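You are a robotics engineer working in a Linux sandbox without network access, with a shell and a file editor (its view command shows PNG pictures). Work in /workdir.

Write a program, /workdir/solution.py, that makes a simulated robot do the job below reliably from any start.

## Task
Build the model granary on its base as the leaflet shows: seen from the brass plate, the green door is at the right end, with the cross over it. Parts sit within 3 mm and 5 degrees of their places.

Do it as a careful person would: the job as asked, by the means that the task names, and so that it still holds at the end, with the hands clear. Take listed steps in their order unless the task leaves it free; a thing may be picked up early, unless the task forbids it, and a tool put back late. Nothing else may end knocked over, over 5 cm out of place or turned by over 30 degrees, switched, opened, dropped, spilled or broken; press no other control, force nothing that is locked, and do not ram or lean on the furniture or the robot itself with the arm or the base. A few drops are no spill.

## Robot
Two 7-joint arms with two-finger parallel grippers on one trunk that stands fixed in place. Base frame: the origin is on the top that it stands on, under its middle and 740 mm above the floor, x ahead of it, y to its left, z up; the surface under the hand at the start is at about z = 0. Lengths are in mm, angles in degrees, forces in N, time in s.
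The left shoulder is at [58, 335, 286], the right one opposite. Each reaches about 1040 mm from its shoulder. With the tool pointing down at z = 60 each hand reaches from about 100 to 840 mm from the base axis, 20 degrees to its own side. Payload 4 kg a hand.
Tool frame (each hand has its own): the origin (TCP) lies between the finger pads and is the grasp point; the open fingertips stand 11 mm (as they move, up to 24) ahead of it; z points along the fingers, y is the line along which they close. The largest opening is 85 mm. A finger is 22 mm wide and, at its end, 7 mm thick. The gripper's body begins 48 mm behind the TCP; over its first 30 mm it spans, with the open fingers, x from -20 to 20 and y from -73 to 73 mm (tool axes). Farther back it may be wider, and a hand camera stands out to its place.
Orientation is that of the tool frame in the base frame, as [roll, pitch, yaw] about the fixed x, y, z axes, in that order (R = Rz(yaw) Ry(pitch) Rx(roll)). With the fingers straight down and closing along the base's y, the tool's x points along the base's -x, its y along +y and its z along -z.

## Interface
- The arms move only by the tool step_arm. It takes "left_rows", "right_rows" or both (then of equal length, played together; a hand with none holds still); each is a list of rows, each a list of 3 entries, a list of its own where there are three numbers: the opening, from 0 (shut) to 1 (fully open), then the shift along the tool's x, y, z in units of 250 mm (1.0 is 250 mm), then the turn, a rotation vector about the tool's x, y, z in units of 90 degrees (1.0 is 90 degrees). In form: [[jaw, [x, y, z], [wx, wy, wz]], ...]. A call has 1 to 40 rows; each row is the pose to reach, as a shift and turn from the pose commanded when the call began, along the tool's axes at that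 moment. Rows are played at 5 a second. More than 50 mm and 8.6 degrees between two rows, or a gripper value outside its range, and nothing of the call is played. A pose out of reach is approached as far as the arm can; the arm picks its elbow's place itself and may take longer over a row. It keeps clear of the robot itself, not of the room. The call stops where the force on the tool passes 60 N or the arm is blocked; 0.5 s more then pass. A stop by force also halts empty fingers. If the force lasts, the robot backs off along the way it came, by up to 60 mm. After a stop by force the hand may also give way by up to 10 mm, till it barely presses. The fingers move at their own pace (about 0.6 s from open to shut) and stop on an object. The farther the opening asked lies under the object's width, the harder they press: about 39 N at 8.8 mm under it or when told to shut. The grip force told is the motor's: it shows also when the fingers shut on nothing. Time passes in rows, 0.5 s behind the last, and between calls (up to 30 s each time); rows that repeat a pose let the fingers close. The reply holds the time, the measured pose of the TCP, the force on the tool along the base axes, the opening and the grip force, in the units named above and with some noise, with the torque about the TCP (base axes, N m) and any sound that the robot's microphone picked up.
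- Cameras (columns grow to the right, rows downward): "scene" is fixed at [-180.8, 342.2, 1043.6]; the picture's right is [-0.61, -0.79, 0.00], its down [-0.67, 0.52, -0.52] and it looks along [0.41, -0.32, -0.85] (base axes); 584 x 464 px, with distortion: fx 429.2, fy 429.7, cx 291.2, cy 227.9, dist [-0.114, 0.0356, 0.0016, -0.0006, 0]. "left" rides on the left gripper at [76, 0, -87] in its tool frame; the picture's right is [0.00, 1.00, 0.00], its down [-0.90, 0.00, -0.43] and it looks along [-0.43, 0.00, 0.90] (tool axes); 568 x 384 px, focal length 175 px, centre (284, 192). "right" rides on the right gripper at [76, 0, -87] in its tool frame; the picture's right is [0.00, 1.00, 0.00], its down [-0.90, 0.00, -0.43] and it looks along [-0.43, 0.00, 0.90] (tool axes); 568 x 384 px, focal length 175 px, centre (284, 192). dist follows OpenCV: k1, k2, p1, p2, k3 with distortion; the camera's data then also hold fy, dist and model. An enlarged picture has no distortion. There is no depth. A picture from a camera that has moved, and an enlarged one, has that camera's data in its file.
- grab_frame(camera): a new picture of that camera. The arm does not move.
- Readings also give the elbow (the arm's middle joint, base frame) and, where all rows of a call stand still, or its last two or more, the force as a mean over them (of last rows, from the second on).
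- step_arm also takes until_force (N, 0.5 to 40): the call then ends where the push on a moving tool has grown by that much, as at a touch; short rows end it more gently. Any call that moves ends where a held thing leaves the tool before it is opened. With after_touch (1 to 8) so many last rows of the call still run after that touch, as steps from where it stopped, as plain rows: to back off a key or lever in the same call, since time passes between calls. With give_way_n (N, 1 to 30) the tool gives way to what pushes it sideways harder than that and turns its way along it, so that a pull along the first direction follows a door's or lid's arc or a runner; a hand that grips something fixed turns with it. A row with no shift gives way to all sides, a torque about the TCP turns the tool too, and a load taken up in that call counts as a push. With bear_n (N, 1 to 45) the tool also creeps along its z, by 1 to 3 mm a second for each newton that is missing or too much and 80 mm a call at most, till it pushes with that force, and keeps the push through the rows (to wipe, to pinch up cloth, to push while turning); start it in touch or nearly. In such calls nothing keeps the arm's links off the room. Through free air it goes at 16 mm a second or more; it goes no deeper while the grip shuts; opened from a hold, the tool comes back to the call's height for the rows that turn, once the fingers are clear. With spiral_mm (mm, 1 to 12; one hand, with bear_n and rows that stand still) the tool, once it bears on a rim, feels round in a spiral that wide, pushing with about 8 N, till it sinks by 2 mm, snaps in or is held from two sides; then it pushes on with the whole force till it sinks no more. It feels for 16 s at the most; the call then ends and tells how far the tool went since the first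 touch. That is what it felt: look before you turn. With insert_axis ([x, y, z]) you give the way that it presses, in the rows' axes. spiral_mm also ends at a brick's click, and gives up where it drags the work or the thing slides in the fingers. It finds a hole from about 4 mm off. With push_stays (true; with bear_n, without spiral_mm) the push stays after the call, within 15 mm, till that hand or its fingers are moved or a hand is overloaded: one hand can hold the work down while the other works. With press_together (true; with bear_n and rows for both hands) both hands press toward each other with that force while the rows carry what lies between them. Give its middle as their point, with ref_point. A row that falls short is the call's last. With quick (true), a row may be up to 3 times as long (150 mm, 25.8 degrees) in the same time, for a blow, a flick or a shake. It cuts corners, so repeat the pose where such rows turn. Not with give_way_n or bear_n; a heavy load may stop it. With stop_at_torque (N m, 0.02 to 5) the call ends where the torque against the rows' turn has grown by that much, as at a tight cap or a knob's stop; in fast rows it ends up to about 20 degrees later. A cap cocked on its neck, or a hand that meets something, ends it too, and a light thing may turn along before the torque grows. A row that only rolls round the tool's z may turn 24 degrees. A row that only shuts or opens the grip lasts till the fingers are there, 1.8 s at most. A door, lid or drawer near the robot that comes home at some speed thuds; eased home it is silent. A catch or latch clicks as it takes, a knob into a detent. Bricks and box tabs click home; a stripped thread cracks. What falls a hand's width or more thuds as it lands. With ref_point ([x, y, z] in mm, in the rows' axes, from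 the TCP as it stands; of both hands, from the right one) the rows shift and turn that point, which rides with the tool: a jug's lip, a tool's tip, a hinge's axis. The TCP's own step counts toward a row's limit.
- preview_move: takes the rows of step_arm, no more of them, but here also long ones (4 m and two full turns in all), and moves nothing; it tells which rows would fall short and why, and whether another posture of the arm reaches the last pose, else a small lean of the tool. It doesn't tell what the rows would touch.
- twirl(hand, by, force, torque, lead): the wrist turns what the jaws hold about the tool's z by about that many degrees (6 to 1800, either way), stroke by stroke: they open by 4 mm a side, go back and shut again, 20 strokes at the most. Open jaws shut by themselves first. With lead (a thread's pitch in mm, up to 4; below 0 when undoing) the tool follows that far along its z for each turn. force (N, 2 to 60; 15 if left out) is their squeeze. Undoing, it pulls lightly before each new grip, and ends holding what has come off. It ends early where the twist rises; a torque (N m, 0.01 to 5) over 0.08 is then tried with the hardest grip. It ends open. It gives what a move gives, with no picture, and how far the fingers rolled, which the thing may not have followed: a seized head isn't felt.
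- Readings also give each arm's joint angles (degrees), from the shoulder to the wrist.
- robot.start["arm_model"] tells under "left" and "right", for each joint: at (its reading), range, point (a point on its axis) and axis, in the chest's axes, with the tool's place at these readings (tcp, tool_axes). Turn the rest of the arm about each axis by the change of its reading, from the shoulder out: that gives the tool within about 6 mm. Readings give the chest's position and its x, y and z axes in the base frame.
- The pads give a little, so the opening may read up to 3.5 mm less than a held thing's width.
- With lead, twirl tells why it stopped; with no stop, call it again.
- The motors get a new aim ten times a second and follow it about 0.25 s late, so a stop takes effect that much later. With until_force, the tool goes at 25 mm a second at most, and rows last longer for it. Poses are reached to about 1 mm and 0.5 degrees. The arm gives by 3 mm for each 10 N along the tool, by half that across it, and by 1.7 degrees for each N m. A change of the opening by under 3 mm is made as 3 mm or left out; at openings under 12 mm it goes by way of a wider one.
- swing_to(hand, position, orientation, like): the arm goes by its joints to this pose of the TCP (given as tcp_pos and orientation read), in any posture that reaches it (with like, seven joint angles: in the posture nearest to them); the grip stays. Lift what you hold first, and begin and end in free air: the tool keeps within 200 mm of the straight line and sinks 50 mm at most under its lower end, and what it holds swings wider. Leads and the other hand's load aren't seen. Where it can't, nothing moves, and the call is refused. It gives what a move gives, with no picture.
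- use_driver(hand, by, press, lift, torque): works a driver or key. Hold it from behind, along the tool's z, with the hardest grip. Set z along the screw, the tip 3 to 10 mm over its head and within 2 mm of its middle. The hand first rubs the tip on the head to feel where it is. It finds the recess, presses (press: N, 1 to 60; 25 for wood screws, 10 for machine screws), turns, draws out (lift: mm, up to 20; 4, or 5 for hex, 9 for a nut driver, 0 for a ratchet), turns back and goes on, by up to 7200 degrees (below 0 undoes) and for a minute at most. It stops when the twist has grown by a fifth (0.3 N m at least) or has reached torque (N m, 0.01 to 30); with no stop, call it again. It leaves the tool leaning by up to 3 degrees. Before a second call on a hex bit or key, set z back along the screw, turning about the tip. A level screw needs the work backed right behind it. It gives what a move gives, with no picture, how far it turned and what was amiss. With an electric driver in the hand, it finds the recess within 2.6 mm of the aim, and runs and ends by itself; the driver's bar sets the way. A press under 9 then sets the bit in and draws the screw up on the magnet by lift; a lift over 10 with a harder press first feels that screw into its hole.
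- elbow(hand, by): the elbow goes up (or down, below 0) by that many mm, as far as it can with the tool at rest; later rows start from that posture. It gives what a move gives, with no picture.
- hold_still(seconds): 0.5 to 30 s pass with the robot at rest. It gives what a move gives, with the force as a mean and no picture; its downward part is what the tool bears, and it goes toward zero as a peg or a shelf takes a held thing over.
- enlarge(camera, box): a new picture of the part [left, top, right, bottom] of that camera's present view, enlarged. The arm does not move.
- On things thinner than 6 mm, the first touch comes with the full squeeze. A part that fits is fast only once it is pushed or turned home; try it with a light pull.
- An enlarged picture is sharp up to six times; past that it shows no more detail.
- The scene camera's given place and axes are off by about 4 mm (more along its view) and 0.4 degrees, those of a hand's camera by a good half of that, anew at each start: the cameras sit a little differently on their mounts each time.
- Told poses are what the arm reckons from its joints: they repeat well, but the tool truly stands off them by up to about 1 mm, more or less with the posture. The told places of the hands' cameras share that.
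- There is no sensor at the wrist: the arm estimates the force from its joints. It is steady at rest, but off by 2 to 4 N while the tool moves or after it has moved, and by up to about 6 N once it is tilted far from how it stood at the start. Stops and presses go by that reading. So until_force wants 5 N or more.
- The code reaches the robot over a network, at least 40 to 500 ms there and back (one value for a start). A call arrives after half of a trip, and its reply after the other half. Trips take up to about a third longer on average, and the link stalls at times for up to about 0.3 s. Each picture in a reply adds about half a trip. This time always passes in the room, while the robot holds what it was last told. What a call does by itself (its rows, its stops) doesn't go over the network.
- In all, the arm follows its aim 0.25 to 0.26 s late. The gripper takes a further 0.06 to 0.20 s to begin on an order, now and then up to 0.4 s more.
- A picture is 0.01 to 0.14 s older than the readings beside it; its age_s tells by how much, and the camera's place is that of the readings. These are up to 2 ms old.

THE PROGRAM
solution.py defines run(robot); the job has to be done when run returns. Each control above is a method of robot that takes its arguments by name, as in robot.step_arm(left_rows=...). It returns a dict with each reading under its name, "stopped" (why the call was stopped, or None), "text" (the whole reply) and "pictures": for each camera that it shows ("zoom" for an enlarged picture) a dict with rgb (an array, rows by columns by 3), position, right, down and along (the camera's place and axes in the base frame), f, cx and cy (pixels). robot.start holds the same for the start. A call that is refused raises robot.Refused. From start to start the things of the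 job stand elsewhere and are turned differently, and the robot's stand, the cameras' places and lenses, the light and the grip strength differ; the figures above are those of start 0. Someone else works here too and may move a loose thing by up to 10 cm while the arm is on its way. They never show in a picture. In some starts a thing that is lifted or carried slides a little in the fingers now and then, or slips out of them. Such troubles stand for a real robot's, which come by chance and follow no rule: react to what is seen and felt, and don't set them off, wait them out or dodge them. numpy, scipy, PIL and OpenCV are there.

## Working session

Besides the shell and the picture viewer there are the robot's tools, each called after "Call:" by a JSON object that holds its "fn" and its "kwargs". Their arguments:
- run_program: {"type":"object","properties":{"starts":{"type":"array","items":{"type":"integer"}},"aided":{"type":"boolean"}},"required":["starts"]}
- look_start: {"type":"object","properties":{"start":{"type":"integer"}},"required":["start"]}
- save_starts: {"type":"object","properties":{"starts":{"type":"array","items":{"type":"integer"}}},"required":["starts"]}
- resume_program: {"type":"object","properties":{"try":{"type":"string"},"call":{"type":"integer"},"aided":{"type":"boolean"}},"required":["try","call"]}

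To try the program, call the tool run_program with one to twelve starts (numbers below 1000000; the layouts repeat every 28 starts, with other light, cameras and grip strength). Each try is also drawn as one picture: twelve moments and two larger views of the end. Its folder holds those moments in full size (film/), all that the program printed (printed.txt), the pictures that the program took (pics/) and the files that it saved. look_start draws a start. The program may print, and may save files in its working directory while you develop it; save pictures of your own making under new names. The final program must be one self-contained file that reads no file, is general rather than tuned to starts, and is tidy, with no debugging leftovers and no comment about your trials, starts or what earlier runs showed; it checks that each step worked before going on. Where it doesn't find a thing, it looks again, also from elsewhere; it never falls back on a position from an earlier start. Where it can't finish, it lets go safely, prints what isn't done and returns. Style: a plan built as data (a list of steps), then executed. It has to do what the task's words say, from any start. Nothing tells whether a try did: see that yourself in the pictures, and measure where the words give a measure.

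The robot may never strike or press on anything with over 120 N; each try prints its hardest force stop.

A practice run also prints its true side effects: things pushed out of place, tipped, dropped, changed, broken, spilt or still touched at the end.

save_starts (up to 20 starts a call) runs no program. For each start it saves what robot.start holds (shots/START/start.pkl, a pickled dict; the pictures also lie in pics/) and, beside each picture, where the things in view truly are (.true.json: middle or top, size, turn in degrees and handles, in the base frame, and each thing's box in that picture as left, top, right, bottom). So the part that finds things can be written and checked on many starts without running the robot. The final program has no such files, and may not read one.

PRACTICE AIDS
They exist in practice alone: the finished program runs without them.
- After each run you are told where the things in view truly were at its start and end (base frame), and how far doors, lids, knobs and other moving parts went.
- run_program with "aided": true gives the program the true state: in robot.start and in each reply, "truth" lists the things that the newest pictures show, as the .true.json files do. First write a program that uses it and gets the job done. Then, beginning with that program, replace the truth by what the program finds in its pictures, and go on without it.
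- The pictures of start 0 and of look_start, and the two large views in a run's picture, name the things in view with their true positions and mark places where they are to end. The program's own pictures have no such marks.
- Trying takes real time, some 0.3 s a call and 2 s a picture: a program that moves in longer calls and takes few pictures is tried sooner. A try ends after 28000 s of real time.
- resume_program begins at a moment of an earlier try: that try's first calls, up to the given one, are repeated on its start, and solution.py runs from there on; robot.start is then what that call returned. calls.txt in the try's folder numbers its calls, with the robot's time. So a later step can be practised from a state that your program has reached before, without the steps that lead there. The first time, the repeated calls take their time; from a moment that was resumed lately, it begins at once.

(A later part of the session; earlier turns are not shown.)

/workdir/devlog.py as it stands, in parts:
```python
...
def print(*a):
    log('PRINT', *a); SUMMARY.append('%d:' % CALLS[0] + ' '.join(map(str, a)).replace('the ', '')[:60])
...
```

Call:
{"fn": "run_program", "kwargs": {"starts": [101,102,103,104,105,106,107,108,109,110,111,112]}}

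```text
start 101: the program ran to its end; ended at 1090 s after 846 calls; force stops 0; side effects: none; picture: runs/049_start101/film.png
truly, at the start (base frame, mm): granary base middle [361.0, -216.0, 11.0], turned -84.0 degrees; granary pillar middle [491.0, -96.0, 39.0], turned 124.0 degrees; pillar capstone middle [529.0, 282.0, 6.0], turned 16.0 degrees; granary pillar middle [98.0, -48.0, 39.0], turned -21.0 degrees; granary pillar middle [503.0, -173.0, 39.0], turned 2.0 degrees; pillar capstone middle [364.0, 104.0, 6.0], turned -120.0 degrees; granary pillar middle [421.0, -28.0, 39.0], turned -150.0 degrees; pillar capstone middle [340.0, 173.0, 6.0], turned -157.0 degrees; granary pillar middle [154.0, 101.0, 39.0], turned -145.0 degrees; pillar capstone middle [234.0, 173.0, 6.0], turned -175.0 degrees; granary pillar middle [215.0, -212.0, 39.0], turned -160.0 degrees; pillar capstone middle [220.0, 260.0, 6.0], turned 125.0 degrees; granary floor middle [213.0, -518.0, 19.0], turned -74.0 degrees; door gable middle [483.0, -472.0, 59.0], turned 99.0 degrees; plain gable middle [491.0, -528.0, 59.0], turned -81.0 degrees; roof cross middle [540.0, -317.0, 30.0], turned -21.0 degrees
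truly, at the end (base frame, mm): granary base middle [361.0, -216.0, 11.0], turned -84.0 degrees; granary pillar middle [391.0, -212.0, 50.0], turned 6.0 degrees; pillar capstone middle [398.0, -291.0, 73.0], turned 111.0 degrees; granary pillar middle [341.0, -296.0, 50.0], turned 6.0 degrees; granary pillar middle [333.0, -219.0, 50.0], turned -174.0 degrees; pillar capstone middle [323.0, -142.0, 73.0], turned -144.0 degrees; granary pillar middle [382.0, -135.0, 50.0], turned 96.0 degrees; pillar capstone middle [382.0, -134.0, 73.0], turned -135.0 degrees; granary pillar middle [399.0, -290.0, 50.0], turned 96.0 degrees; pillar capstone middle [333.0, -219.0, 73.0], turned -137.0 degrees; granary pillar middle [324.0, -142.0, 50.0], turned -174.0 degrees; pillar capstone middle [391.0, -213.0, 73.0], turned 146.0 degrees; granary floor middle [362.0, -216.0, 97.0], turned 96.0 degrees; door gable middle [374.0, -319.0, 133.0], turned -84.0 degrees; roof cross middle [374.0, -319.0, 227.0], turned 96.0 degrees; roof pinnacle middle [351.0, -112.0, 224.0], turned 96.0 degrees
The granary is built.

start 102: the program ran to its end; ended at 953 s after 879 calls; force stops 0; side effects: none; picture: runs/049_start102/film.png
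truly, at the start (base frame, mm): granary base middle [390.0, -277.0, 11.0], turned -169.0 degrees; granary pillar middle [248.0, 122.0, 39.0], turned -47.0 degrees; pillar capstone middle [74.0, 187.0, 6.0], turned 58.0 degrees; granary pillar middle [314.0, -147.0, 39.0], turned -105.0 degrees; granary pillar middle [369.0, -126.0, 39.0], turned 154.0 degrees; pillar capstone middle [287.0, 304.0, 6.0], turned -128.0 degrees; granary pillar middle [169.0, 134.0, 39.0], turned -128.0 degrees; pillar capstone middle [166.0, 20.0, 6.0], turned 178.0 degrees; granary pillar middle [400.0, -41.0, 39.0], turned 125.0 degrees; pillar capstone middle [246.0, 211.0, 6.0], turned -27.0 degrees; granary pillar middle [92.0, -1.0, 39.0], turned 4.0 degrees; pillar capstone middle [572.0, 199.0, 6.0], turned -30.0 degrees; granary floor middle [147.0, -599.0, 19.0], turned 112.0 degrees; door gable middle [436.0, -538.0, 59.0], turned 87.0 degrees; plain gable middle [434.0, -594.0, 59.0], turned -93.0 degrees; roof cross middle [417.0, -445.0, 30.0], turned 150.0 degrees
truly, at the end (base frame, mm): granary base middle [390.0, -277.0, 11.0], turned -169.0 degrees; granary pillar middle [308.0, -263.0, 50.0], turned -79.0 degrees; granary pillar middle [473.0, -290.0, 50.0], turned -169.0 degrees; granary pillar middle [461.0, -234.0, 50.0], turned 100.0 degrees; pillar capstone middle [309.0, -262.0, 73.0], turned 122.0 degrees; granary pillar middle [319.0, -320.0, 50.0], turned -169.0 degrees; pillar capstone middle [473.0, -290.0, 73.0], turned 129.0 degrees; granary pillar middle [385.0, -249.0, 50.0], turned -79.0 degrees; pillar capstone middle [385.0, -250.0, 73.0], turned 90.0 degrees; granary pillar middle [396.0, -305.0, 50.0], turned -79.0 degrees; pillar capstone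 middle [396.0, -305.0, 73.0], turned -154.0 degrees; granary floor middle [390.0, -278.0, 97.0], turned -169.0 degrees; door gable middle [288.0, -297.0, 133.0], turned -169.0 degrees; plain gable middle [492.0, -258.0, 133.0], turned 11.0 degrees; roof cross middle [288.0, -297.0, 227.0], turned 11.0 degrees; roof pinnacle middle [494.0, -259.0, 224.0], turned -169.0 degrees
capstone 5: the capstone is not where it was
The granary is built.

start 103: the program ran to its end; ended at 1023 s after 851 calls; force stops 0; side effects: none; picture: runs/049_start103/film.png
truly, at the start (base frame, mm): granary base middle [350.0, -137.0, 11.0], turned -176.0 degrees; granary pillar middle [243.0, 285.0, 39.0], turned 179.0 degrees; pillar capstone middle [384.0, 252.0, 6.0], turned -101.0 degrees; granary pillar middle [354.0, 57.0, 39.0], turned 66.0 degrees; pillar capstone middle [329.0, 400.0, 6.0], turned -118.0 degrees; granary pillar middle [115.0, 171.0, 39.0], turned -90.0 degrees; pillar capstone middle [390.0, 172.0, 6.0], turned -19.0 degrees; granary pillar middle [443.0, 313.0, 39.0], turned -11.0 degrees; pillar capstone middle [65.0, 244.0, 6.0], turned -166.0 degrees; granary pillar middle [392.0, 0.0, 39.0], turned -89.0 degrees; pillar capstone middle [472.0, 383.0, 6.0], turned -147.0 degrees; pillar capstone middle [560.0, 344.0, 6.0], turned -83.0 degrees; granary floor middle [135.0, -522.0, 19.0], turned -93.0 degrees; door gable middle [413.0, -416.0, 59.0], turned 86.0 degrees; plain gable middle [409.0, -472.0, 59.0], turned -94.0 degrees; roof cross middle [538.0, -134.0, 30.0], turned 164.0 degrees
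truly, at the end (base frame, mm): granary base middle [350.0, -137.0, 11.0], turned -176.0 degrees; granary pillar middle [269.0, -114.0, 50.0], turned -175.0 degrees; pillar capstone middle [430.0, -160.0, 73.0], turned -173.0 degrees; granary pillar middle [430.0, -160.0, 50.0], turned 4.0 degrees; pillar capstone middle [269.0, -114.0, 73.0], turned 82.0 degrees; granary pillar middle [347.0, -109.0, 50.0], turned 5.0 degrees; pillar capstone middle [427.0, -103.0, 73.0], turned -120.0 degrees; granary pillar middle [274.0, -172.0, 50.0], turned 4.0 degrees; granary pillar middle [426.0, -103.0, 50.0], turned -176.0 degrees; pillar capstone middle [274.0, -172.0, 73.0], turned 144.0 degrees; granary pillar middle [351.0, -167.0, 50.0], turned 5.0 degrees; pillar capstone middle [352.0, -167.0, 73.0], turned -153.0 degrees; granary floor middle [350.0, -137.0, 97.0], turned 4.0 degrees; door gable middle [247.0, -144.0, 133.0], turned -176.0 degrees; plain gable middle [454.0, -129.0, 133.0], turned 4.0 degrees; roof cross middle [247.0, -144.0, 227.0], turned -176.0 degrees
The granary is built.

start 104: the program ran to its end; ended at 1075 s after 866 calls; force stops 0; side effects: none; picture: runs/049_start104/film.png
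truly, at the start (base frame, mm): granary base middle [272.0, -241.0, 11.0], turned -98.0 degrees; granary pillar middle [121.0, -91.0, 39.0], turned -70.0 degrees; pillar capstone middle [322.0, 174.0, 6.0], turned 137.0 degrees; granary pillar middle [463.0, -181.0, 39.0], turned 84.0 degrees; pillar capstone middle [329.0, 284.0, 6.0], turned -166.0 degrees; granary pillar middle [188.0, 179.0, 39.0], turned 118.0 degrees; pillar capstone middle [327.0, -54.0, 6.0], turned 64.0 degrees; granary pillar middle [380.0, 159.0, 39.0], turned -63.0 degrees; pillar capstone middle [359.0, 14.0, 6.0], turned -5.0 degrees; granary pillar middle [132.0, 246.0, 39.0], turned 82.0 degrees; pillar capstone middle [357.0, 84.0, 6.0], turned -47.0 degrees; granary pillar middle [398.0, -225.0, 39.0], turned -175.0 degrees; pillar capstone middle [408.0, 252.0, 6.0], turned -96.0 degrees; granary floor middle [8.0, -519.0, 19.0], turned 91.0 degrees; door gable middle [296.0, -555.0, 59.0], turned 64.0 degrees; plain gable middle [271.0, -605.0, 59.0], turned -116.0 degrees
truly, at the end (base frame, mm): granary base middle [272.0, -241.0, 11.0], turned -98.0 degrees; granary pillar middle [255.0, -161.0, 50.0], turned -99.0 degrees; pillar capstone middle [302.0, -246.0, 73.0], turned 174.0 degrees; granary pillar middle [244.0, -238.0, 50.0], turned 82.0 degrees; pillar capstone middle [290.0, -323.0, 73.0], turned -85.0 degrees; granary pillar middle [233.0, -315.0, 50.0], turned 171.0 degrees; pillar capstone middle [255.0, -161.0, 73.0], turned 161.0 degrees; granary pillar middle [302.0, -246.0, 50.0], turned 172.0 degrees; pillar capstone middle [314.0, -169.0, 73.0], turned 95.0 degrees; granary pillar middle [290.0, -323.0, 50.0], turned 81.0 degrees; pillar capstone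 middle [244.0, -239.0, 73.0], turned -86.0 degrees; granary pillar middle [313.0, -169.0, 50.0], turned 82.0 degrees; pillar capstone middle [233.0, -315.0, 73.0], turned -16.0 degrees; granary floor middle [273.0, -241.0, 97.0], turned -98.0 degrees; door gable middle [259.0, -344.0, 133.0], turned -98.0 degrees; plain gable middle [287.0, -138.0, 133.0], turned 82.0 degrees
The granary is built.

start 105: the program ran to its end; ended at 1218 s after 922 calls; force stops 0; side effects: none; picture: runs/049_start105/film.png
truly, at the start (base frame, mm): granary base middle [183.0, 64.0, 11.0], turned -79.0 degrees; granary pillar middle [151.0, 289.0, 39.0], turned -69.0 degrees; pillar capstone middle [175.0, 380.0, 6.0], turned -174.0 degrees; granary pillar middle [235.0, 436.0, 39.0], turned 78.0 degrees; pillar capstone middle [138.0, 549.0, 6.0], turned -118.0 degrees; granary pillar middle [381.0, 382.0, 39.0], turned -176.0 degrees; pillar capstone middle [530.0, 495.0, 6.0], turned 167.0 degrees; granary pillar middle [446.0, 86.0, 39.0], turned 129.0 degrees; pillar capstone middle [323.0, 502.0, 6.0], turned -100.0 degrees; granary pillar middle [296.0, 417.0, 39.0], turned -44.0 degrees; pillar capstone middle [392.0, 460.0, 6.0], turned -128.0 degrees; granary pillar middle [473.0, 157.0, 39.0], turned 118.0 degrees; pillar capstone middle [387.0, 204.0, 6.0], turned -86.0 degrees; granary floor middle [176.0, -162.0, 19.0], turned 175.0 degrees; door gable middle [384.0, -229.0, 59.0], turned 89.0 degrees; plain gable middle [384.0, -285.0, 59.0], turned -91.0 degrees
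truly, at the end (base frame, mm): granary base middle [183.0, 64.0, 11.0], turned -79.0 degrees; granary pillar middle [139.0, 135.0, 50.0], turned 11.0 degrees; pillar capstone middle [139.0, 135.0, 73.0], turned 91.0 degrees; granary pillar middle [227.0, -7.0, 50.0], turned 11.0 degrees; pillar capstone middle [170.0, -18.0, 73.0], turned 89.0 degrees; granary pillar middle [212.0, 70.0, 50.0], turned -79.0 degrees; pillar capstone middle [227.0, -7.0, 73.0], turned -166.0 degrees; granary pillar middle [196.0, 146.0, 50.0], turned 101.0 degrees; pillar capstone middle [211.0, 71.0, 73.0], turned -90.0 degrees; granary pillar middle [171.0, -18.0, 50.0], turned -169.0 degrees; pillar capstone middle [154.0, 59.0, 73.0], turned -115.0 degrees; granary pillar middle [155.0, 59.0, 50.0], turned 11.0 degrees; pillar capstone middle [196.0, 147.0, 73.0], turned 16.0 degrees; granary floor middle [184.0, 65.0, 97.0], turned -78.0 degrees; door gable middle [205.0, -37.0, 133.0], turned -79.0 degrees; plain gable middle [163.0, 167.0, 133.0], turned 102.0 degrees
capstone 3: the capstone slipped out of the fingers
roof: the roof slipped out of the fingers
The granary is built.

start 106: the program ran to its end; ended at 1187 s after 879 calls; force stops 0; side effects: none; picture: runs/049_start106/film.png
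truly, at the start (base frame, mm): granary base middle [469.0, -212.0, 11.0], turned -24.0 degrees; granary pillar middle [317.0, -54.0, 39.0], turned -75.0 degrees; pillar capstone middle [76.0, -218.0, 6.0], turned 158.0 degrees; granary pillar middle [130.0, 175.0, 39.0], turned -156.0 degrees; pillar capstone middle [182.0, -293.0, 6.0], turned -82.0 degrees; granary pillar middle [158.0, 114.0, 39.0], turned 136.0 degrees; pillar capstone middle [-14.0, 106.0, 6.0], turned 28.0 degrees; granary pillar middle [115.0, 47.0, 39.0], turned 71.0 degrees; pillar capstone middle [137.0, -155.0, 6.0], turned -98.0 degrees; granary pillar middle [521.0, -91.0, 39.0], turned 126.0 degrees; pillar capstone middle [251.0, 10.0, 6.0], turned 40.0 degrees; granary pillar middle [312.0, -313.0, 39.0], turned -24.0 degrees; pillar capstone middle [100.0, -21.0, 6.0], turned -168.0 degrees; granary floor middle [642.0, -449.0, 19.0], turned 23.0 degrees; door gable middle [737.0, -246.0, 59.0], turned 149.0 degrees; plain gable middle [785.0, -275.0, 59.0], turned -31.0 degrees
truly, at the end (base frame, mm): granary base middle [469.0, -212.0, 11.0], turned -24.0 degrees; granary pillar middle [457.0, -237.0, 50.0], turned -114.0 degrees; granary pillar middle [552.0, -216.0, 50.0], turned 156.0 degrees; pillar capstone middle [385.0, -205.0, 73.0], turned -75.0 degrees; granary pillar middle [529.0, -269.0, 50.0], turned -24.0 degrees; pillar capstone middle [456.0, -237.0, 73.0], turned -151.0 degrees; granary pillar middle [410.0, -153.0, 50.0], turned 66.0 degrees; pillar capstone middle [410.0, -152.0, 73.0], turned 14.0 degrees; granary pillar middle [386.0, -205.0, 50.0], turned 66.0 degrees; pillar capstone middle [528.0, -269.0, 73.0], turned -162.0 degrees; granary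 floor middle [470.0, -210.0, 97.0], turned -24.0 degrees; door gable middle [565.0, -252.0, 133.0], turned -24.0 degrees; plain gable middle [375.0, -168.0, 133.0], turned 156.0 degrees; roof cross middle [565.0, -252.0, 227.0], turned 156.0 degrees; roof pinnacle middle [375.0, -168.0, 224.0], turned 156.0 degrees; slatted wall middle [454.0, -245.0, 124.0], turned -24.0 degrees
The granary is built.

start 107: the program ran to its end; ended at 1328 s after 931 calls; force stops 0; side effects: none; picture: runs/049_start107/film.png
truly, at the start (base frame, mm): granary base middle [346.0, -220.0, 11.0], turned -82.0 degrees; granary pillar middle [160.0, 87.0, 10.0], turned 5.0 degrees; pillar capstone middle [372.0, 39.0, 6.0], turned 69.0 degrees; granary pillar middle [153.0, 195.0, 39.0], turned 113.0 degrees; pillar capstone middle [229.0, 229.0, 6.0], turned 64.0 degrees; granary pillar middle [458.0, -239.0, 39.0], turned -5.0 degrees; granary pillar middle [369.0, 139.0, 39.0], turned -5.0 degrees; pillar capstone middle [403.0, 337.0, 6.0], turned -67.0 degrees; granary pillar middle [181.0, -278.0, 39.0], turned -47.0 degrees; pillar capstone middle [324.0, 233.0, 6.0], turned -86.0 degrees; granary pillar middle [567.0, 255.0, 39.0], turned -52.0 degrees; pillar capstone middle [80.0, -84.0, 6.0], turned -83.0 degrees; granary floor middle [122.0, -518.0, 19.0], turned -159.0 degrees; door gable middle [456.0, -513.0, 59.0], turned 83.0 degrees; plain gable middle [449.0, -568.0, 59.0], turned -97.0 degrees; roof cross middle [505.0, -100.0, 30.0], turned 34.0 degrees
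truly, at the end (base frame, mm): granary base middle [346.0, -220.0, 11.0], turned -82.0 degrees; granary pillar middle [318.0, -224.0, 50.0], turned -173.0 degrees; pillar capstone middle [308.0, -146.0, 73.0], turned 78.0 degrees; granary pillar middle [328.0, -301.0, 50.0], turned 7.0 degrees; pillar capstone middle [375.0, -215.0, 73.0], turned 87.0 degrees; granary pillar middle [308.0, -146.0, 50.0], turned 7.0 degrees; granary pillar middle [376.0, -216.0, 50.0], turned -82.0 degrees; pillar capstone middle [329.0, -300.0, 73.0], turned -58.0 degrees; granary pillar middle [365.0, -139.0, 50.0], turned -82.0 degrees; pillar capstone middle [318.0, -224.0, 73.0], turned 145.0 degrees; granary pillar middle [386.0, -293.0, 50.0], turned -172.0 degrees; granary floor middle [346.0, -221.0, 97.0], turned -82.0 degrees; door gable middle [361.0, -324.0, 133.0], turned -81.0 degrees; plain gable middle [332.0, -117.0, 133.0], turned 98.0 degrees; roof cross middle [361.0, -323.0, 227.0], turned -83.0 degrees; roof pinnacle middle [332.0, -117.0, 224.0], turned -82.0 degrees
The granary is built.

start 108: the program ran to its end; ended at 1584 s after 1120 calls; force stops 0; side effects: none; picture: runs/049_start108/film.png
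truly, at the start (base frame, mm): granary base middle [579.0, 47.0, 11.0], turned -4.0 degrees; granary pillar middle [216.0, -56.0, 39.0], turned 104.0 degrees; pillar capstone middle [237.0, -221.0, 6.0], turned 138.0 degrees; granary pillar middle [89.0, -4.0, 39.0], turned -124.0 degrees; pillar capstone middle [243.0, 314.0, 6.0], turned -23.0 degrees; granary pillar middle [492.0, -127.0, 39.0], turned 28.0 degrees; pillar capstone middle [103.0, -165.0, 6.0], turned -155.0 degrees; granary pillar middle [549.0, -75.0, 39.0], turned -163.0 degrees; pillar capstone middle [388.0, -145.0, 6.0], turned 69.0 degrees; granary pillar middle [370.0, -208.0, 39.0], turned 45.0 degrees; pillar capstone middle [197.0, 11.0, 6.0], turned -131.0 degrees; granary pillar middle [510.0, 166.0, 39.0], turned -113.0 degrees; pillar capstone middle [355.0, 94.0, 6.0], turned -179.0 degrees; granary floor middle [775.0, -201.0, 19.0], turned 78.0 degrees; door gable middle [836.0, 84.0, 59.0], turned 177.0 degrees; plain gable middle [892.0, 80.0, 59.0], turned -3.0 degrees
truly, at the end (base frame, mm): granary base middle [579.0, 47.0, 11.0], turned -4.0 degrees; granary pillar middle [655.0, 13.0, 50.0], turned 86.0 degrees; pillar capstone middle [655.0, 14.0, 73.0], turned -2.0 degrees; granary pillar middle [659.0, 70.0, 50.0], turned -5.0 degrees; granary pillar middle [577.0, 18.0, 50.0], turned -4.0 degrees; granary pillar middle [499.0, 24.0, 50.0], turned 86.0 degrees; pillar capstone middle [503.0, 82.0, 73.0], turned -175.0 degrees; granary pillar middle [581.0, 77.0, 50.0], turned -5.0 degrees; pillar capstone middle [577.0, 18.0, 73.0], turned -133.0 degrees; granary pillar middle [503.0, 82.0, 50.0], turned -95.0 degrees; pillar capstone middle [499.0, 24.0,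 73.0], turned 52.0 degrees; granary floor middle [578.0, 47.0, 97.0], turned -4.0 degrees; door gable middle [682.0, 40.0, 133.0], turned -4.0 degrees; plain gable middle [474.0, 55.0, 133.0], turned 176.0 degrees; roof cross middle [683.0, 40.0, 227.0], turned 176.0 degrees; roof pinnacle middle [474.0, 55.0, 224.0], turned -4.0 degrees
pillar 3: the pillar slipped out of the fingers
pillar 3: the pillar slipped out of the fingers
capstone 1: the capstone slipped out of the fingers
pinnacle: the pinnacle does not go in
pinnacle: the pinnacle does not go in
The granary is built.

start 109: the program ran to its end; ended at 1121 s after 844 calls; force stops 0; side effects: none; picture: runs/049_start109/film.png
truly, at the start (base frame, mm): granary base middle [362.0, 219.0, 11.0], turned 165.0 degrees; granary pillar middle [396.0, 601.0, 39.0], turned 3.0 degrees; pillar capstone middle [277.0, 572.0, 6.0], turned 86.0 degrees; granary pillar middle [200.0, 397.0, 39.0], turned 68.0 degrees; pillar capstone middle [511.0, 750.0, 6.0], turned 86.0 degrees; granary pillar middle [508.0, 597.0, 39.0], turned -164.0 degrees; pillar capstone middle [249.0, 742.0, 6.0], turned 147.0 degrees; granary pillar middle [410.0, 317.0, 39.0], turned 158.0 degrees; pillar capstone middle [486.0, 493.0, 6.0], turned 18.0 degrees; granary pillar middle [322.0, 352.0, 39.0], turned 79.0 degrees; pillar capstone middle [599.0, 601.0, 6.0], turned 58.0 degrees; granary pillar middle [343.0, 587.0, 39.0], turned -129.0 degrees; pillar capstone middle [745.0, 531.0, 6.0], turned 80.0 degrees; granary floor middle [173.0, -110.0, 19.0], turned -128.0 degrees; door gable middle [370.0, -62.0, 59.0], turned 71.0 degrees; plain gable middle [352.0, -115.0, 59.0], turned -109.0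 degrees
truly, at the end (base frame, mm): granary base middle [362.0, 219.0, 11.0], turned 165.0 degrees; granary pillar middle [294.0, 266.0, 50.0], turned -15.0 degrees; pillar capstone middle [430.0, 170.0, 73.0], turned -35.0 degrees; granary pillar middle [370.0, 246.0, 50.0], turned -16.0 degrees; pillar capstone middle [280.0, 211.0, 73.0], turned -5.0 degrees; granary pillar middle [279.0, 211.0, 50.0], turned 74.0 degrees; pillar capstone middle [295.0, 266.0, 73.0], turned 56.0 degrees; granary pillar middle [445.0, 226.0, 50.0], turned -16.0 degrees; pillar capstone middle [445.0, 226.0, 73.0], turned 168.0 degrees; granary pillar middle [430.0, 170.0, 50.0], turned -105.0 degrees; pillar capstone middle [370.0, 246.0, 73.0], turned -140.0 degrees; granary pillar middle [354.0, 190.0, 50.0], turned -15.0 degrees; pillar capstone middle [354.0, 190.0, 73.0], turned 81.0 degrees; granary floor middle [362.0, 217.0, 97.0], turned -15.0 degrees; door gable middle [262.0, 245.0, 133.0], turned 165.0 degrees; plain gable middle [462.0, 190.0, 133.0], turned -15.0 degrees
The granary is built.

start 110: the program ran to its end; ended at 1058 s after 925 calls; force stops 0; side effects: none; picture: runs/049_start110/film.png
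truly, at the start (base frame, mm): granary base middle [331.0, -215.0, 11.0], turned -81.0 degrees; granary pillar middle [171.0, -169.0, 39.0], turned -3.0 degrees; pillar capstone middle [144.0, 31.0, 6.0], turned 4.0 degrees; granary pillar middle [369.0, 89.0, 39.0], turned -159.0 degrees; pillar capstone middle [350.0, 148.0, 6.0], turned 109.0 degrees; granary pillar middle [497.0, -190.0, 39.0], turned -169.0 degrees; pillar capstone middle [516.0, 260.0, 6.0], turned -39.0 degrees; granary pillar middle [569.0, -247.0, 39.0], turned -77.0 degrees; pillar capstone middle [423.0, 355.0, 6.0], turned -81.0 degrees; granary pillar middle [194.0, 328.0, 39.0], turned 86.0 degrees; pillar capstone middle [152.0, 141.0, 6.0], turned 28.0 degrees; granary pillar middle [93.0, 66.0, 39.0], turned -77.0 degrees; pillar capstone middle [297.0, 228.0, 6.0], turned -71.0 degrees; granary floor middle [133.0, -527.0, 19.0], turned 129.0 degrees; door gable middle [436.0, -448.0, 59.0], turned 92.0 degrees; plain gable middle [438.0, -504.0, 59.0], turned -88.0 degrees
truly, at the end (base frame, mm): granary base middle [331.0, -215.0, 11.0], turned -81.0 degrees; granary pillar middle [291.0, -143.0, 50.0], turned -82.0 degrees; granary pillar middle [360.0, -211.0, 50.0], turned 99.0 degrees; pillar capstone middle [349.0, -134.0, 73.0], turned -16.0 degrees; granary pillar middle [348.0, -134.0, 50.0], turned 99.0 degrees; pillar capstone middle [316.0, -298.0, 73.0], turned 44.0 degrees; granary pillar middle [302.0, -220.0, 50.0], turned 99.0 degrees; pillar capstone middle [372.0, -287.0, 73.0], turned 64.0 degrees; granary pillar middle [372.0, -287.0, 50.0], turned -170.0 degrees; pillar capstone middle [303.0, -221.0, 73.0], turned 112.0 degrees; granary pillar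 middle [315.0, -297.0, 50.0], turned -171.0 degrees; pillar capstone middle [361.0, -212.0, 73.0], turned -108.0 degrees; granary floor middle [331.0, -216.0, 97.0], turned -81.0 degrees; door gable middle [347.0, -319.0, 133.0], turned -81.0 degrees; plain gable middle [315.0, -113.0, 133.0], turned 98.0 degrees; roof cross middle [347.0, -320.0, 227.0], turned 99.0 degrees
The granary is built.

start 111: the program ran to its end; ended at 1162 s after 938 calls; force stops 0; side effects: none; picture: runs/049_start111/film.png
truly, at the start (base frame, mm): granary base middle [595.0, -81.0, 11.0], turned -8.0 degrees; granary pillar middle [411.0, 25.0, 39.0], turned 117.0 degrees; pillar capstone middle [143.0, -242.0, 6.0], turned -35.0 degrees; granary pillar middle [273.0, 42.0, 39.0], turned -30.0 degrees; pillar capstone middle [167.0, 175.0, 6.0], turned -113.0 degrees; granary pillar middle [343.0, 43.0, 39.0], turned 47.0 degrees; pillar capstone middle [326.0, -204.0, 6.0], turned -80.0 degrees; granary pillar middle [607.0, 38.0, 39.0], turned 95.0 degrees; pillar capstone middle [218.0, -1.0, 6.0], turned -96.0 degrees; granary pillar middle [517.0, -256.0, 39.0], turned -106.0 degrees; pillar capstone middle [613.0, 107.0, 6.0], turned 26.0 degrees; granary pillar middle [399.0, -22.0, 39.0], turned 133.0 degrees; pillar capstone middle [98.0, 98.0, 6.0], turned 105.0 degrees; granary floor middle [905.0, -321.0, 19.0], turned 69.0 degrees; door gable middle [846.0, -1.0, 59.0], turned 179.0 degrees; plain gable middle [902.0, -2.0, 59.0], turned -1.0 degrees
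truly, at the end (base frame, mm): granary base middle [595.0, -81.0, 11.0], turned -8.0 degrees; granary pillar middle [599.0, -51.0, 50.0], turned 82.0 degrees; pillar capstone middle [667.0, -119.0, 73.0], turned -147.0 degrees; granary pillar middle [676.0, -62.0, 50.0], turned 82.0 degrees; pillar capstone middle [599.0, -51.0, 73.0], turned -90.0 degrees; granary pillar middle [668.0, -120.0, 50.0], turned -98.0 degrees; pillar capstone middle [515.0, -99.0, 73.0], turned 62.0 degrees; granary pillar middle [522.0, -41.0, 50.0], turned 82.0 degrees; pillar capstone middle [592.0, -109.0, 73.0], turned -58.0 degrees; granary pillar middle [591.0, -109.0, 50.0], turned 82.0 degrees; pillar capstone middle [522.0, -41.0, 73.0], turned 167.0 degrees; granary pillar middle [514.0, -99.0, 50.0], turned 82.0 degrees; granary floor middle [595.0, -81.0, 97.0], turned 172.0 degrees; door gable middle [698.0, -95.0, 133.0], turned -8.0 degrees; plain gable middle [492.0, -66.0, 133.0], turned 172.0 degrees; roof cross middle [698.0, -95.0, 227.0], turned -8.0 degrees
The granary is built.

start 112: the program ran to its end; ended at 993 s after 858 calls; force stops 0; side effects: none; picture: runs/049_start112/film.png
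truly, at the start (base frame, mm): granary base middle [363.0, -229.0, 11.0], turned -79.0 degrees; granary pillar middle [488.0, 283.0, 39.0], turned 127.0 degrees; pillar capstone middle [379.0, -24.0, 6.0], turned -75.0 degrees; granary pillar middle [445.0, 216.0, 39.0], turned 11.0 degrees; pillar capstone middle [106.0, 88.0, 6.0], turned -123.0 degrees; granary pillar middle [159.0, -126.0, 39.0], turned 101.0 degrees; pillar capstone middle [261.0, 164.0, 6.0], turned -109.0 degrees; granary pillar middle [209.0, -108.0, 39.0], turned 5.0 degrees; pillar capstone middle [381.0, 266.0, 6.0], turned 114.0 degrees; granary pillar middle [370.0, 34.0, 39.0], turned 52.0 degrees; pillar capstone middle [346.0, 172.0, 6.0], turned 77.0 degrees; granary pillar middle [215.0, -262.0, 39.0], turned 179.0 degrees; granary floor middle [243.0, -530.0, 19.0], turned 25.0 degrees; door gable middle [478.0, -477.0, 59.0], turned 86.0 degrees; plain gable middle [474.0, -532.0, 59.0], turned -94.0 degrees; roof cross middle [557.0, -268.0, 30.0], turned 13.0 degrees
truly, at the end (base frame, mm): granary base middle [363.0, -229.0, 11.0], turned -79.0 degrees; granary pillar middle [407.0, -300.0, 50.0], turned 11.0 degrees; pillar capstone middle [321.0, -158.0, 73.0], turned -4.0 degrees; granary pillar middle [349.0, -310.0, 50.0], turned 11.0 degrees; pillar capstone middle [393.0, -222.0, 73.0], turned -144.0 degrees; granary pillar middle [321.0, -157.0, 50.0], turned 101.0 degrees; pillar capstone middle [349.0, -310.0, 73.0], turned 154.0 degrees; granary pillar middle [378.0, -147.0, 50.0], turned -79.0 degrees; pillar capstone middle [378.0, -147.0, 73.0], turned 14.0 degrees; granary pillar middle [335.0, -234.0, 50.0], turned -170.0 degrees; granary floor middle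 [364.0, -229.0, 97.0], turned 100.0 degrees; door gable middle [383.0, -331.0, 133.0], turned -80.0 degrees; plain gable middle [346.0, -127.0, 133.0], turned 100.0 degrees; roof cross middle [384.0, -332.0, 227.0], turned -79.0 degrees; roof pinnacle middle [346.0, -127.0, 224.0], turned 100.0 degrees; slatted wall middle [328.0, -235.0, 124.0], turned 100.0 degrees
The granary is built.
```

```bash
cd /workdir && ls runs/049_start101 runs/049_start101/film && ls runs/049_start101/pics | wc -l && cat runs/049_start101/printed.txt && cat ev.py && python3 -c "
from PIL import Image
import glob
for f in sorted(glob.glob('runs/049_start101/film/*'))+['runs/049_start101/film.png']:
    try: print(f, Image.open(f).size)
    except Exception as e: print(f)
"; df -h /workdir | tail -1
```

```text
runs/049_start101:
calls.txt
film
film.png
pics
printed.txt
solution.py

runs/049_start101/film:
00_0s.png
01_38s.png
02_78s.png
03_149s.png
04_210s.png
05_288s.png
06_357s.png
07_489s.png
08_671s.png
09_828s.png
10_968s.png
11_1090s.png
436
The granary is built.
"true errors of the built parts in the base frame: ev.py RUNGLOB [-m: also my measuring error]"
from rs import *
MID={'pillar':38.5,'capstone':5.5,'floor':18.3,'door gable':42,'plain gable':42,'wall':32.5,'roof':28.7,'cross':30,'pinnacle':27}
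for run in sorted(glob.glob('/workdir/runs/'+sys.argv[1])):
    if not os.path.exists(run+'/truth.pkl'): continue
    T=pickle.load(open(run+'/truth.pkl','rb')); S=pickle.load(open(sorted(glob.glob(run+'/states/*end.pkl'))[-1],'rb'))
    base=S['things'][S['built']['base']][1].copy(); tb=[t for n,t in T if t['name']=='granary base'][-1]; db=base[:2,3]-tb['centre'][:2]
    base[:2,3]-=db-np.clip(db,-.5,.5); base[2,3]=0; out=[]; worst=0
    for st in PLAN:
        if st.name in S['built']:
            kind,pose=S['things'][S['built'][st.name]][:2]; mine=carry(pose,[0,0,MID[kind]])
            c=[t for n,t in T if kind.split()[-1] in t['name'].split()[-1] and np.linalg.norm(np.subtract(t['centre'],mine))<14]
            if not c: out.append(st.name[:4]+'?'); continue
            e=carry(inverse(base),c[-1]['centre'])-carry(st.place,[0,0,MID[kind]]); worst=max(worst,np.linalg.norm(e))
            if np.linalg.norm(e)>1.6 or c[-1]['tilt']>1: out.append('%s(%.1f %.1f %.1f%s)'%(st.name[:4],*e,' t%d'%c[-1]['tilt'] if c[-1]['tilt']>1 else '')+('m'+str((mine-c[-1]['centre']).round(1)) if '-m' in sys.argv else ''))
    print(run.split('/')[-1][4:],len(S['built'])-1,'worst %.1f'%worst,' '.join(out))
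runs/049_start101/film/00_0s.png (640, 400)
runs/049_start101/film/01_38s.png (640, 400)
runs/049_start101/film/02_78s.png (640, 400)
runs/049_start101/film/03_149s.png (640, 400)
runs/049_start101/film/04_210s.png (640, 400)
runs/049_start101/film/05_288s.png (640, 400)
runs/049_start101/film/06_357s.png (640, 400)
runs/049_start101/film/07_489s.png (640, 400)
runs/049_start101/film/08_671s.png (640, 400)
runs/049_start101/film/09_828s.png (640, 400)
runs/049_start101/film/10_968s.png (640, 400)
runs/049_start101/film/11_1090s.png (640, 400)
runs/049_start101/film.png (1280, 1000)
/dev/vda        252G   16G   66G  19% /
```

View /workdir/runs/049_start105/film.png

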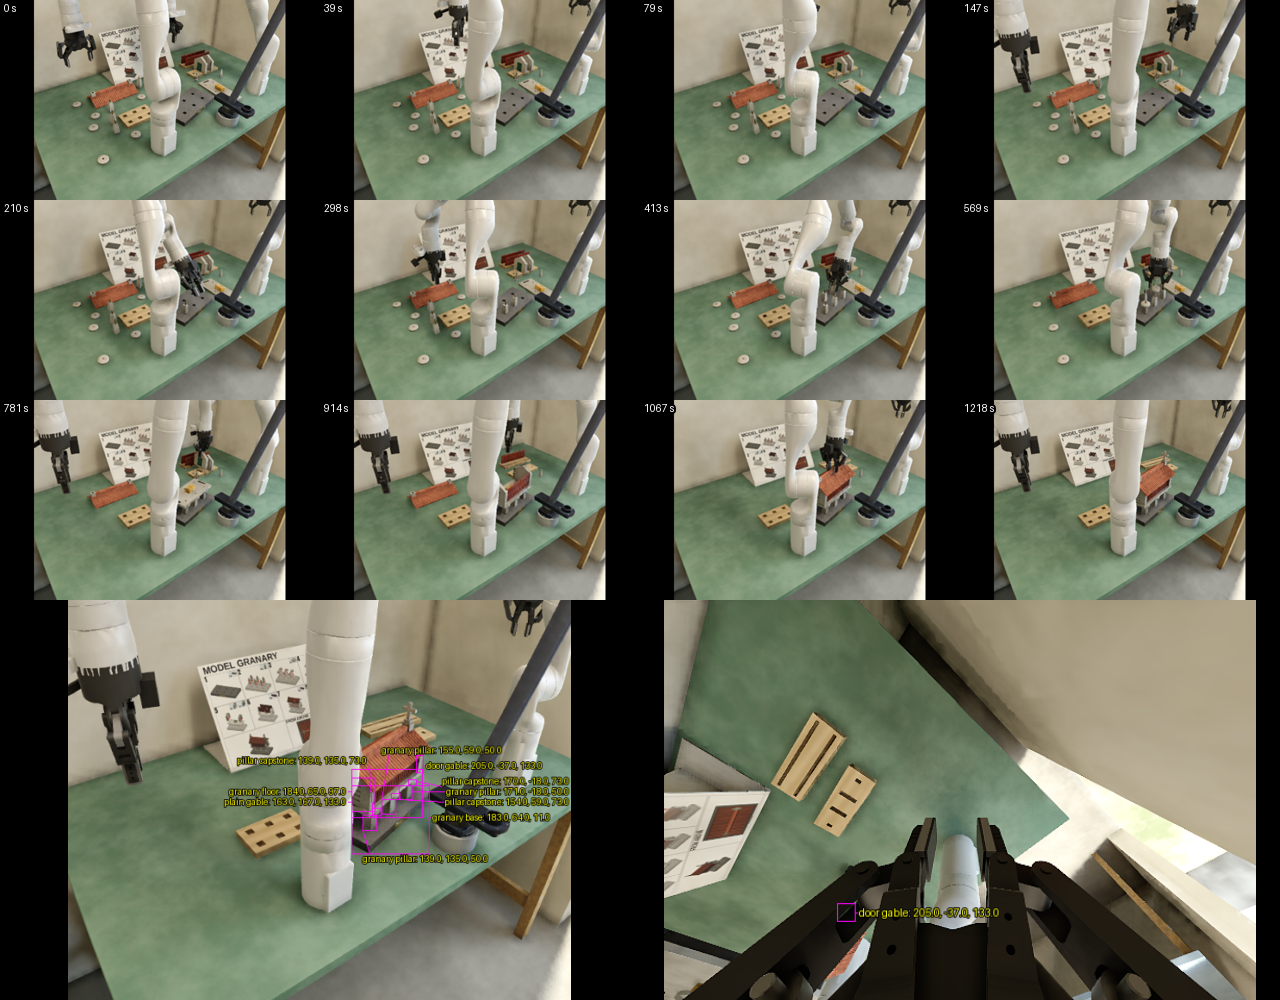

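```bash
cd /workdir && ls runs/049_start101/pics | tail -6 && cat > fin.py <<'EOF'
"montage of the ends of tries: fin.py GLOB"
import sys, glob
from PIL import Image, ImageDraw
runs=sorted(glob.glob('runs/'+sys.argv[1]))
for part in range(0,len(runs),4):
    M=Image.new('RGB',(3*520,4*350))
    for r,run in enumerate(runs[part:part+4]):
        pics=sorted([p for p in glob.glob(run+'/pics/*') if p.endswith(('png','jpg'))], key=lambda p:int(p.split('/')[-1].split('_')[0]))
        for c,p in enumerate([sorted(glob.glob(run+'/film/*.png'))[-1]]+pics[-2:]):
            M.paste(Image.open(p).convert('RGB').resize((520,350)),(520*c,350*r))
        ImageDraw.Draw(M).text((4,350*r+4),run[-3:],fill='yellow')
    M.save('v/fin%d.png'%(part//4))
EOF
python3 fin.py '049*'
cat > /tmp/tr.py <<'EOF'
import numpy as np
D={
101:((361,-216,-84),dict(p=[(391,-212),(341,-296),(333,-219),(382,-135),(399,-290),(324,-142),(398,-291),(323,-142),(382,-134),(333,-219),(391,-213)],f=[(362,-216)],d=[(374,-319),(374,-319)],g=[(351,-112)])),
102:((390,-277,-169),dict(p=[(308,-263),(473,-290),(461,-234),(309,-262),(319,-320),(385,-249),(385,-250),(396,-305)],f=[(390,-278)],d=[(288,-297)],g=[(492,-258),(494,-259)])),
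103:((350,-137,-176),dict(p=[(269,-114),(430,-160),(347,-109),(427,-103),(274,-172),(426,-103),(351,-167),(352,-167)],f=[(350,-137)],d=[(247,-144)],g=[(454,-129)])),
104:((272,-241,-98),dict(p=[(255,-161),(302,-246),(244,-238),(290,-323),(233,-315),(314,-169),(244,-239),(313,-169)],f=[(273,-241)],d=[(259,-344)],g=[(287,-138)])),
105:((183,64,-79),dict(p=[(139,135),(227,-7),(170,-18),(212,70),(196,146),(211,71),(171,-18),(154,59),(155,59),(196,147)],f=[(184,65)],d=[(205,-37)],g=[(163,167)])),
106:((469,-212,-24),dict(p=[(457,-237),(552,-216),(385,-205),(529,-269),(456,-237),(410,-153),(410,-152),(386,-205),(528,-269)],f=[(470,-210)],d=[(565,-252)],g=[(375,-168)],w=[(454,-245)])),
107:((346,-220,-82),dict(p=[(318,-224),(308,-146),(328,-301),(375,-215),(376,-216),(329,-300),(365,-139),(386,-293)],f=[(346,-221)],d=[(361,-324),(361,-323)],g=[(332,-117)])),
108:((579,47,-4),dict(p=[(655,13),(655,14),(659,70),(577,18),(499,24),(503,82),(581,77)],f=[(578,47)],d=[(682,40),(683,40)],g=[(474,55)])),
109:((362,219,165),dict(p=[(294,266),(430,170),(370,246),(280,211),(279,211),(295,266),(445,226),(354,190)],f=[(362,217)],d=[(262,245)],g=[(462,190)])),
110:((331,-215,-81),dict(p=[(291,-143),(360,-211),(349,-134),(348,-134),(316,-298),(302,-220),(372,-287),(303,-221),(315,-297),(361,-212)],f=[(331,-216)],d=[(347,-319),(347,-320)],g=[(315,-113)])),
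111:((595,-81,-8),dict(p=[(599,-51),(667,-119),(676,-62),(668,-120),(515,-99),(522,-41),(592,-109),(591,-109),(514,-99)],f=[(595,-81)],d=[(698,-95)],g=[(492,-66)])),
112:((363,-229,-79),dict(p=[(407,-300),(321,-158),(349,-310),(393,-222),(321,-157),(378,-147),(335,-234)],f=[(364,-229)],d=[(383,-331),(384,-332)],g=[(346,-127)],w=[(328,-235)])),
}
P=dict(p=[complex(x,y) for x in(-78,0,78) for y in(-29,29)],f=[0],d=[104],g=[-104],w=[38j,-38j])
for k,((x,y,a),d) in D.items():
    out=[]
    for n,l in d.items():
        es=[]
        for q in l:
            z=(complex(*q)-complex(x,y))*np.exp(-1j*np.radians(a)); es.append(min((z-p for p in P[n]),key=abs))
        e=max(es,key=abs); out.append('%s %.1f(%.1f %.1f)'%(n,abs(e),e.real,e.imag)+(' mean(%.1f %.1f)'%(np.mean(es).real,np.mean(es).imag) if n=='p' else ''))
    print(k,*out)
EOF
python3 /tmp/tr.py
```

```text
885_zoom.json
885_zoom.png
893_zoom.json
893_zoom.png
896_zoom.json
896_zoom.png
101 p 1.5(-0.8 1.3) mean(-0.2 0.5) f 1.0(0.1 1.0) d 2.2(-0.2 2.2) g 1.0(-0.5 0.9)
102 p 1.8(-1.4 -1.2) mean(-0.5 -0.0) f 1.0(0.2 1.0) d 0.2(-0.1 0.2) g 2.7(-1.5 2.2)
103 p 1.5(1.1 1.0) mean(0.3 0.5) f 0.0(-0.0 0.0) d 0.8(-0.8 -0.2) g 0.8(-0.3 -0.7)
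104 p 2.7(0.9 2.6) mean(1.0 1.2) f 1.0(-0.1 1.0) d 1.5(-0.2 1.5) g 0.5(-0.1 0.5)
105 p 1.6(0.2 1.6) mean(-0.4 0.2) f 1.4(-0.8 1.2) d 2.4(-0.7 2.3) g 0.9(-0.9 0.0)
106 p 2.0(-1.6 1.2) mean(-0.7 1.2) f 2.2(0.1 2.2) d 2.5(-0.0 2.5) g 2.0(0.2 2.0) w 1.8(-0.3 1.8)
107 p 1.8(-0.6 1.7) mean(-0.3 0.8) f 1.0(1.0 -0.1) d 1.1(1.1 0.4) g 0.5(0.1 0.5)
108 p 1.4(0.1 1.4) mean(-0.0 0.5) f 1.0(-1.0 -0.1) d 0.8(-0.8 0.2) g 1.5(-1.3 0.7)
109 p 1.5(-1.1 0.9) mean(-0.4 0.7) f 2.0(-0.5 1.9) d 1.0(-0.7 0.8) g 2.1(-0.1 2.1)
110 p 2.1(1.7 1.1) mean(0.8 0.6) f 1.0(1.0 -0.2) d 2.3(2.2 -0.6) g 0.8(0.8 0.2)
111 p 2.0(-1.4 1.4) mean(0.0 0.7) f 0.0(0.0 0.0) d 0.5(-0.1 0.5) g 0.5(-0.1 0.5)
112 p 2.1(-1.1 1.8) mean(-0.4 1.0) f 1.0(0.2 1.0) d 1.5(1.1 1.0) g 2.8(0.6 2.8) w 2.6(-0.8 2.5)
```

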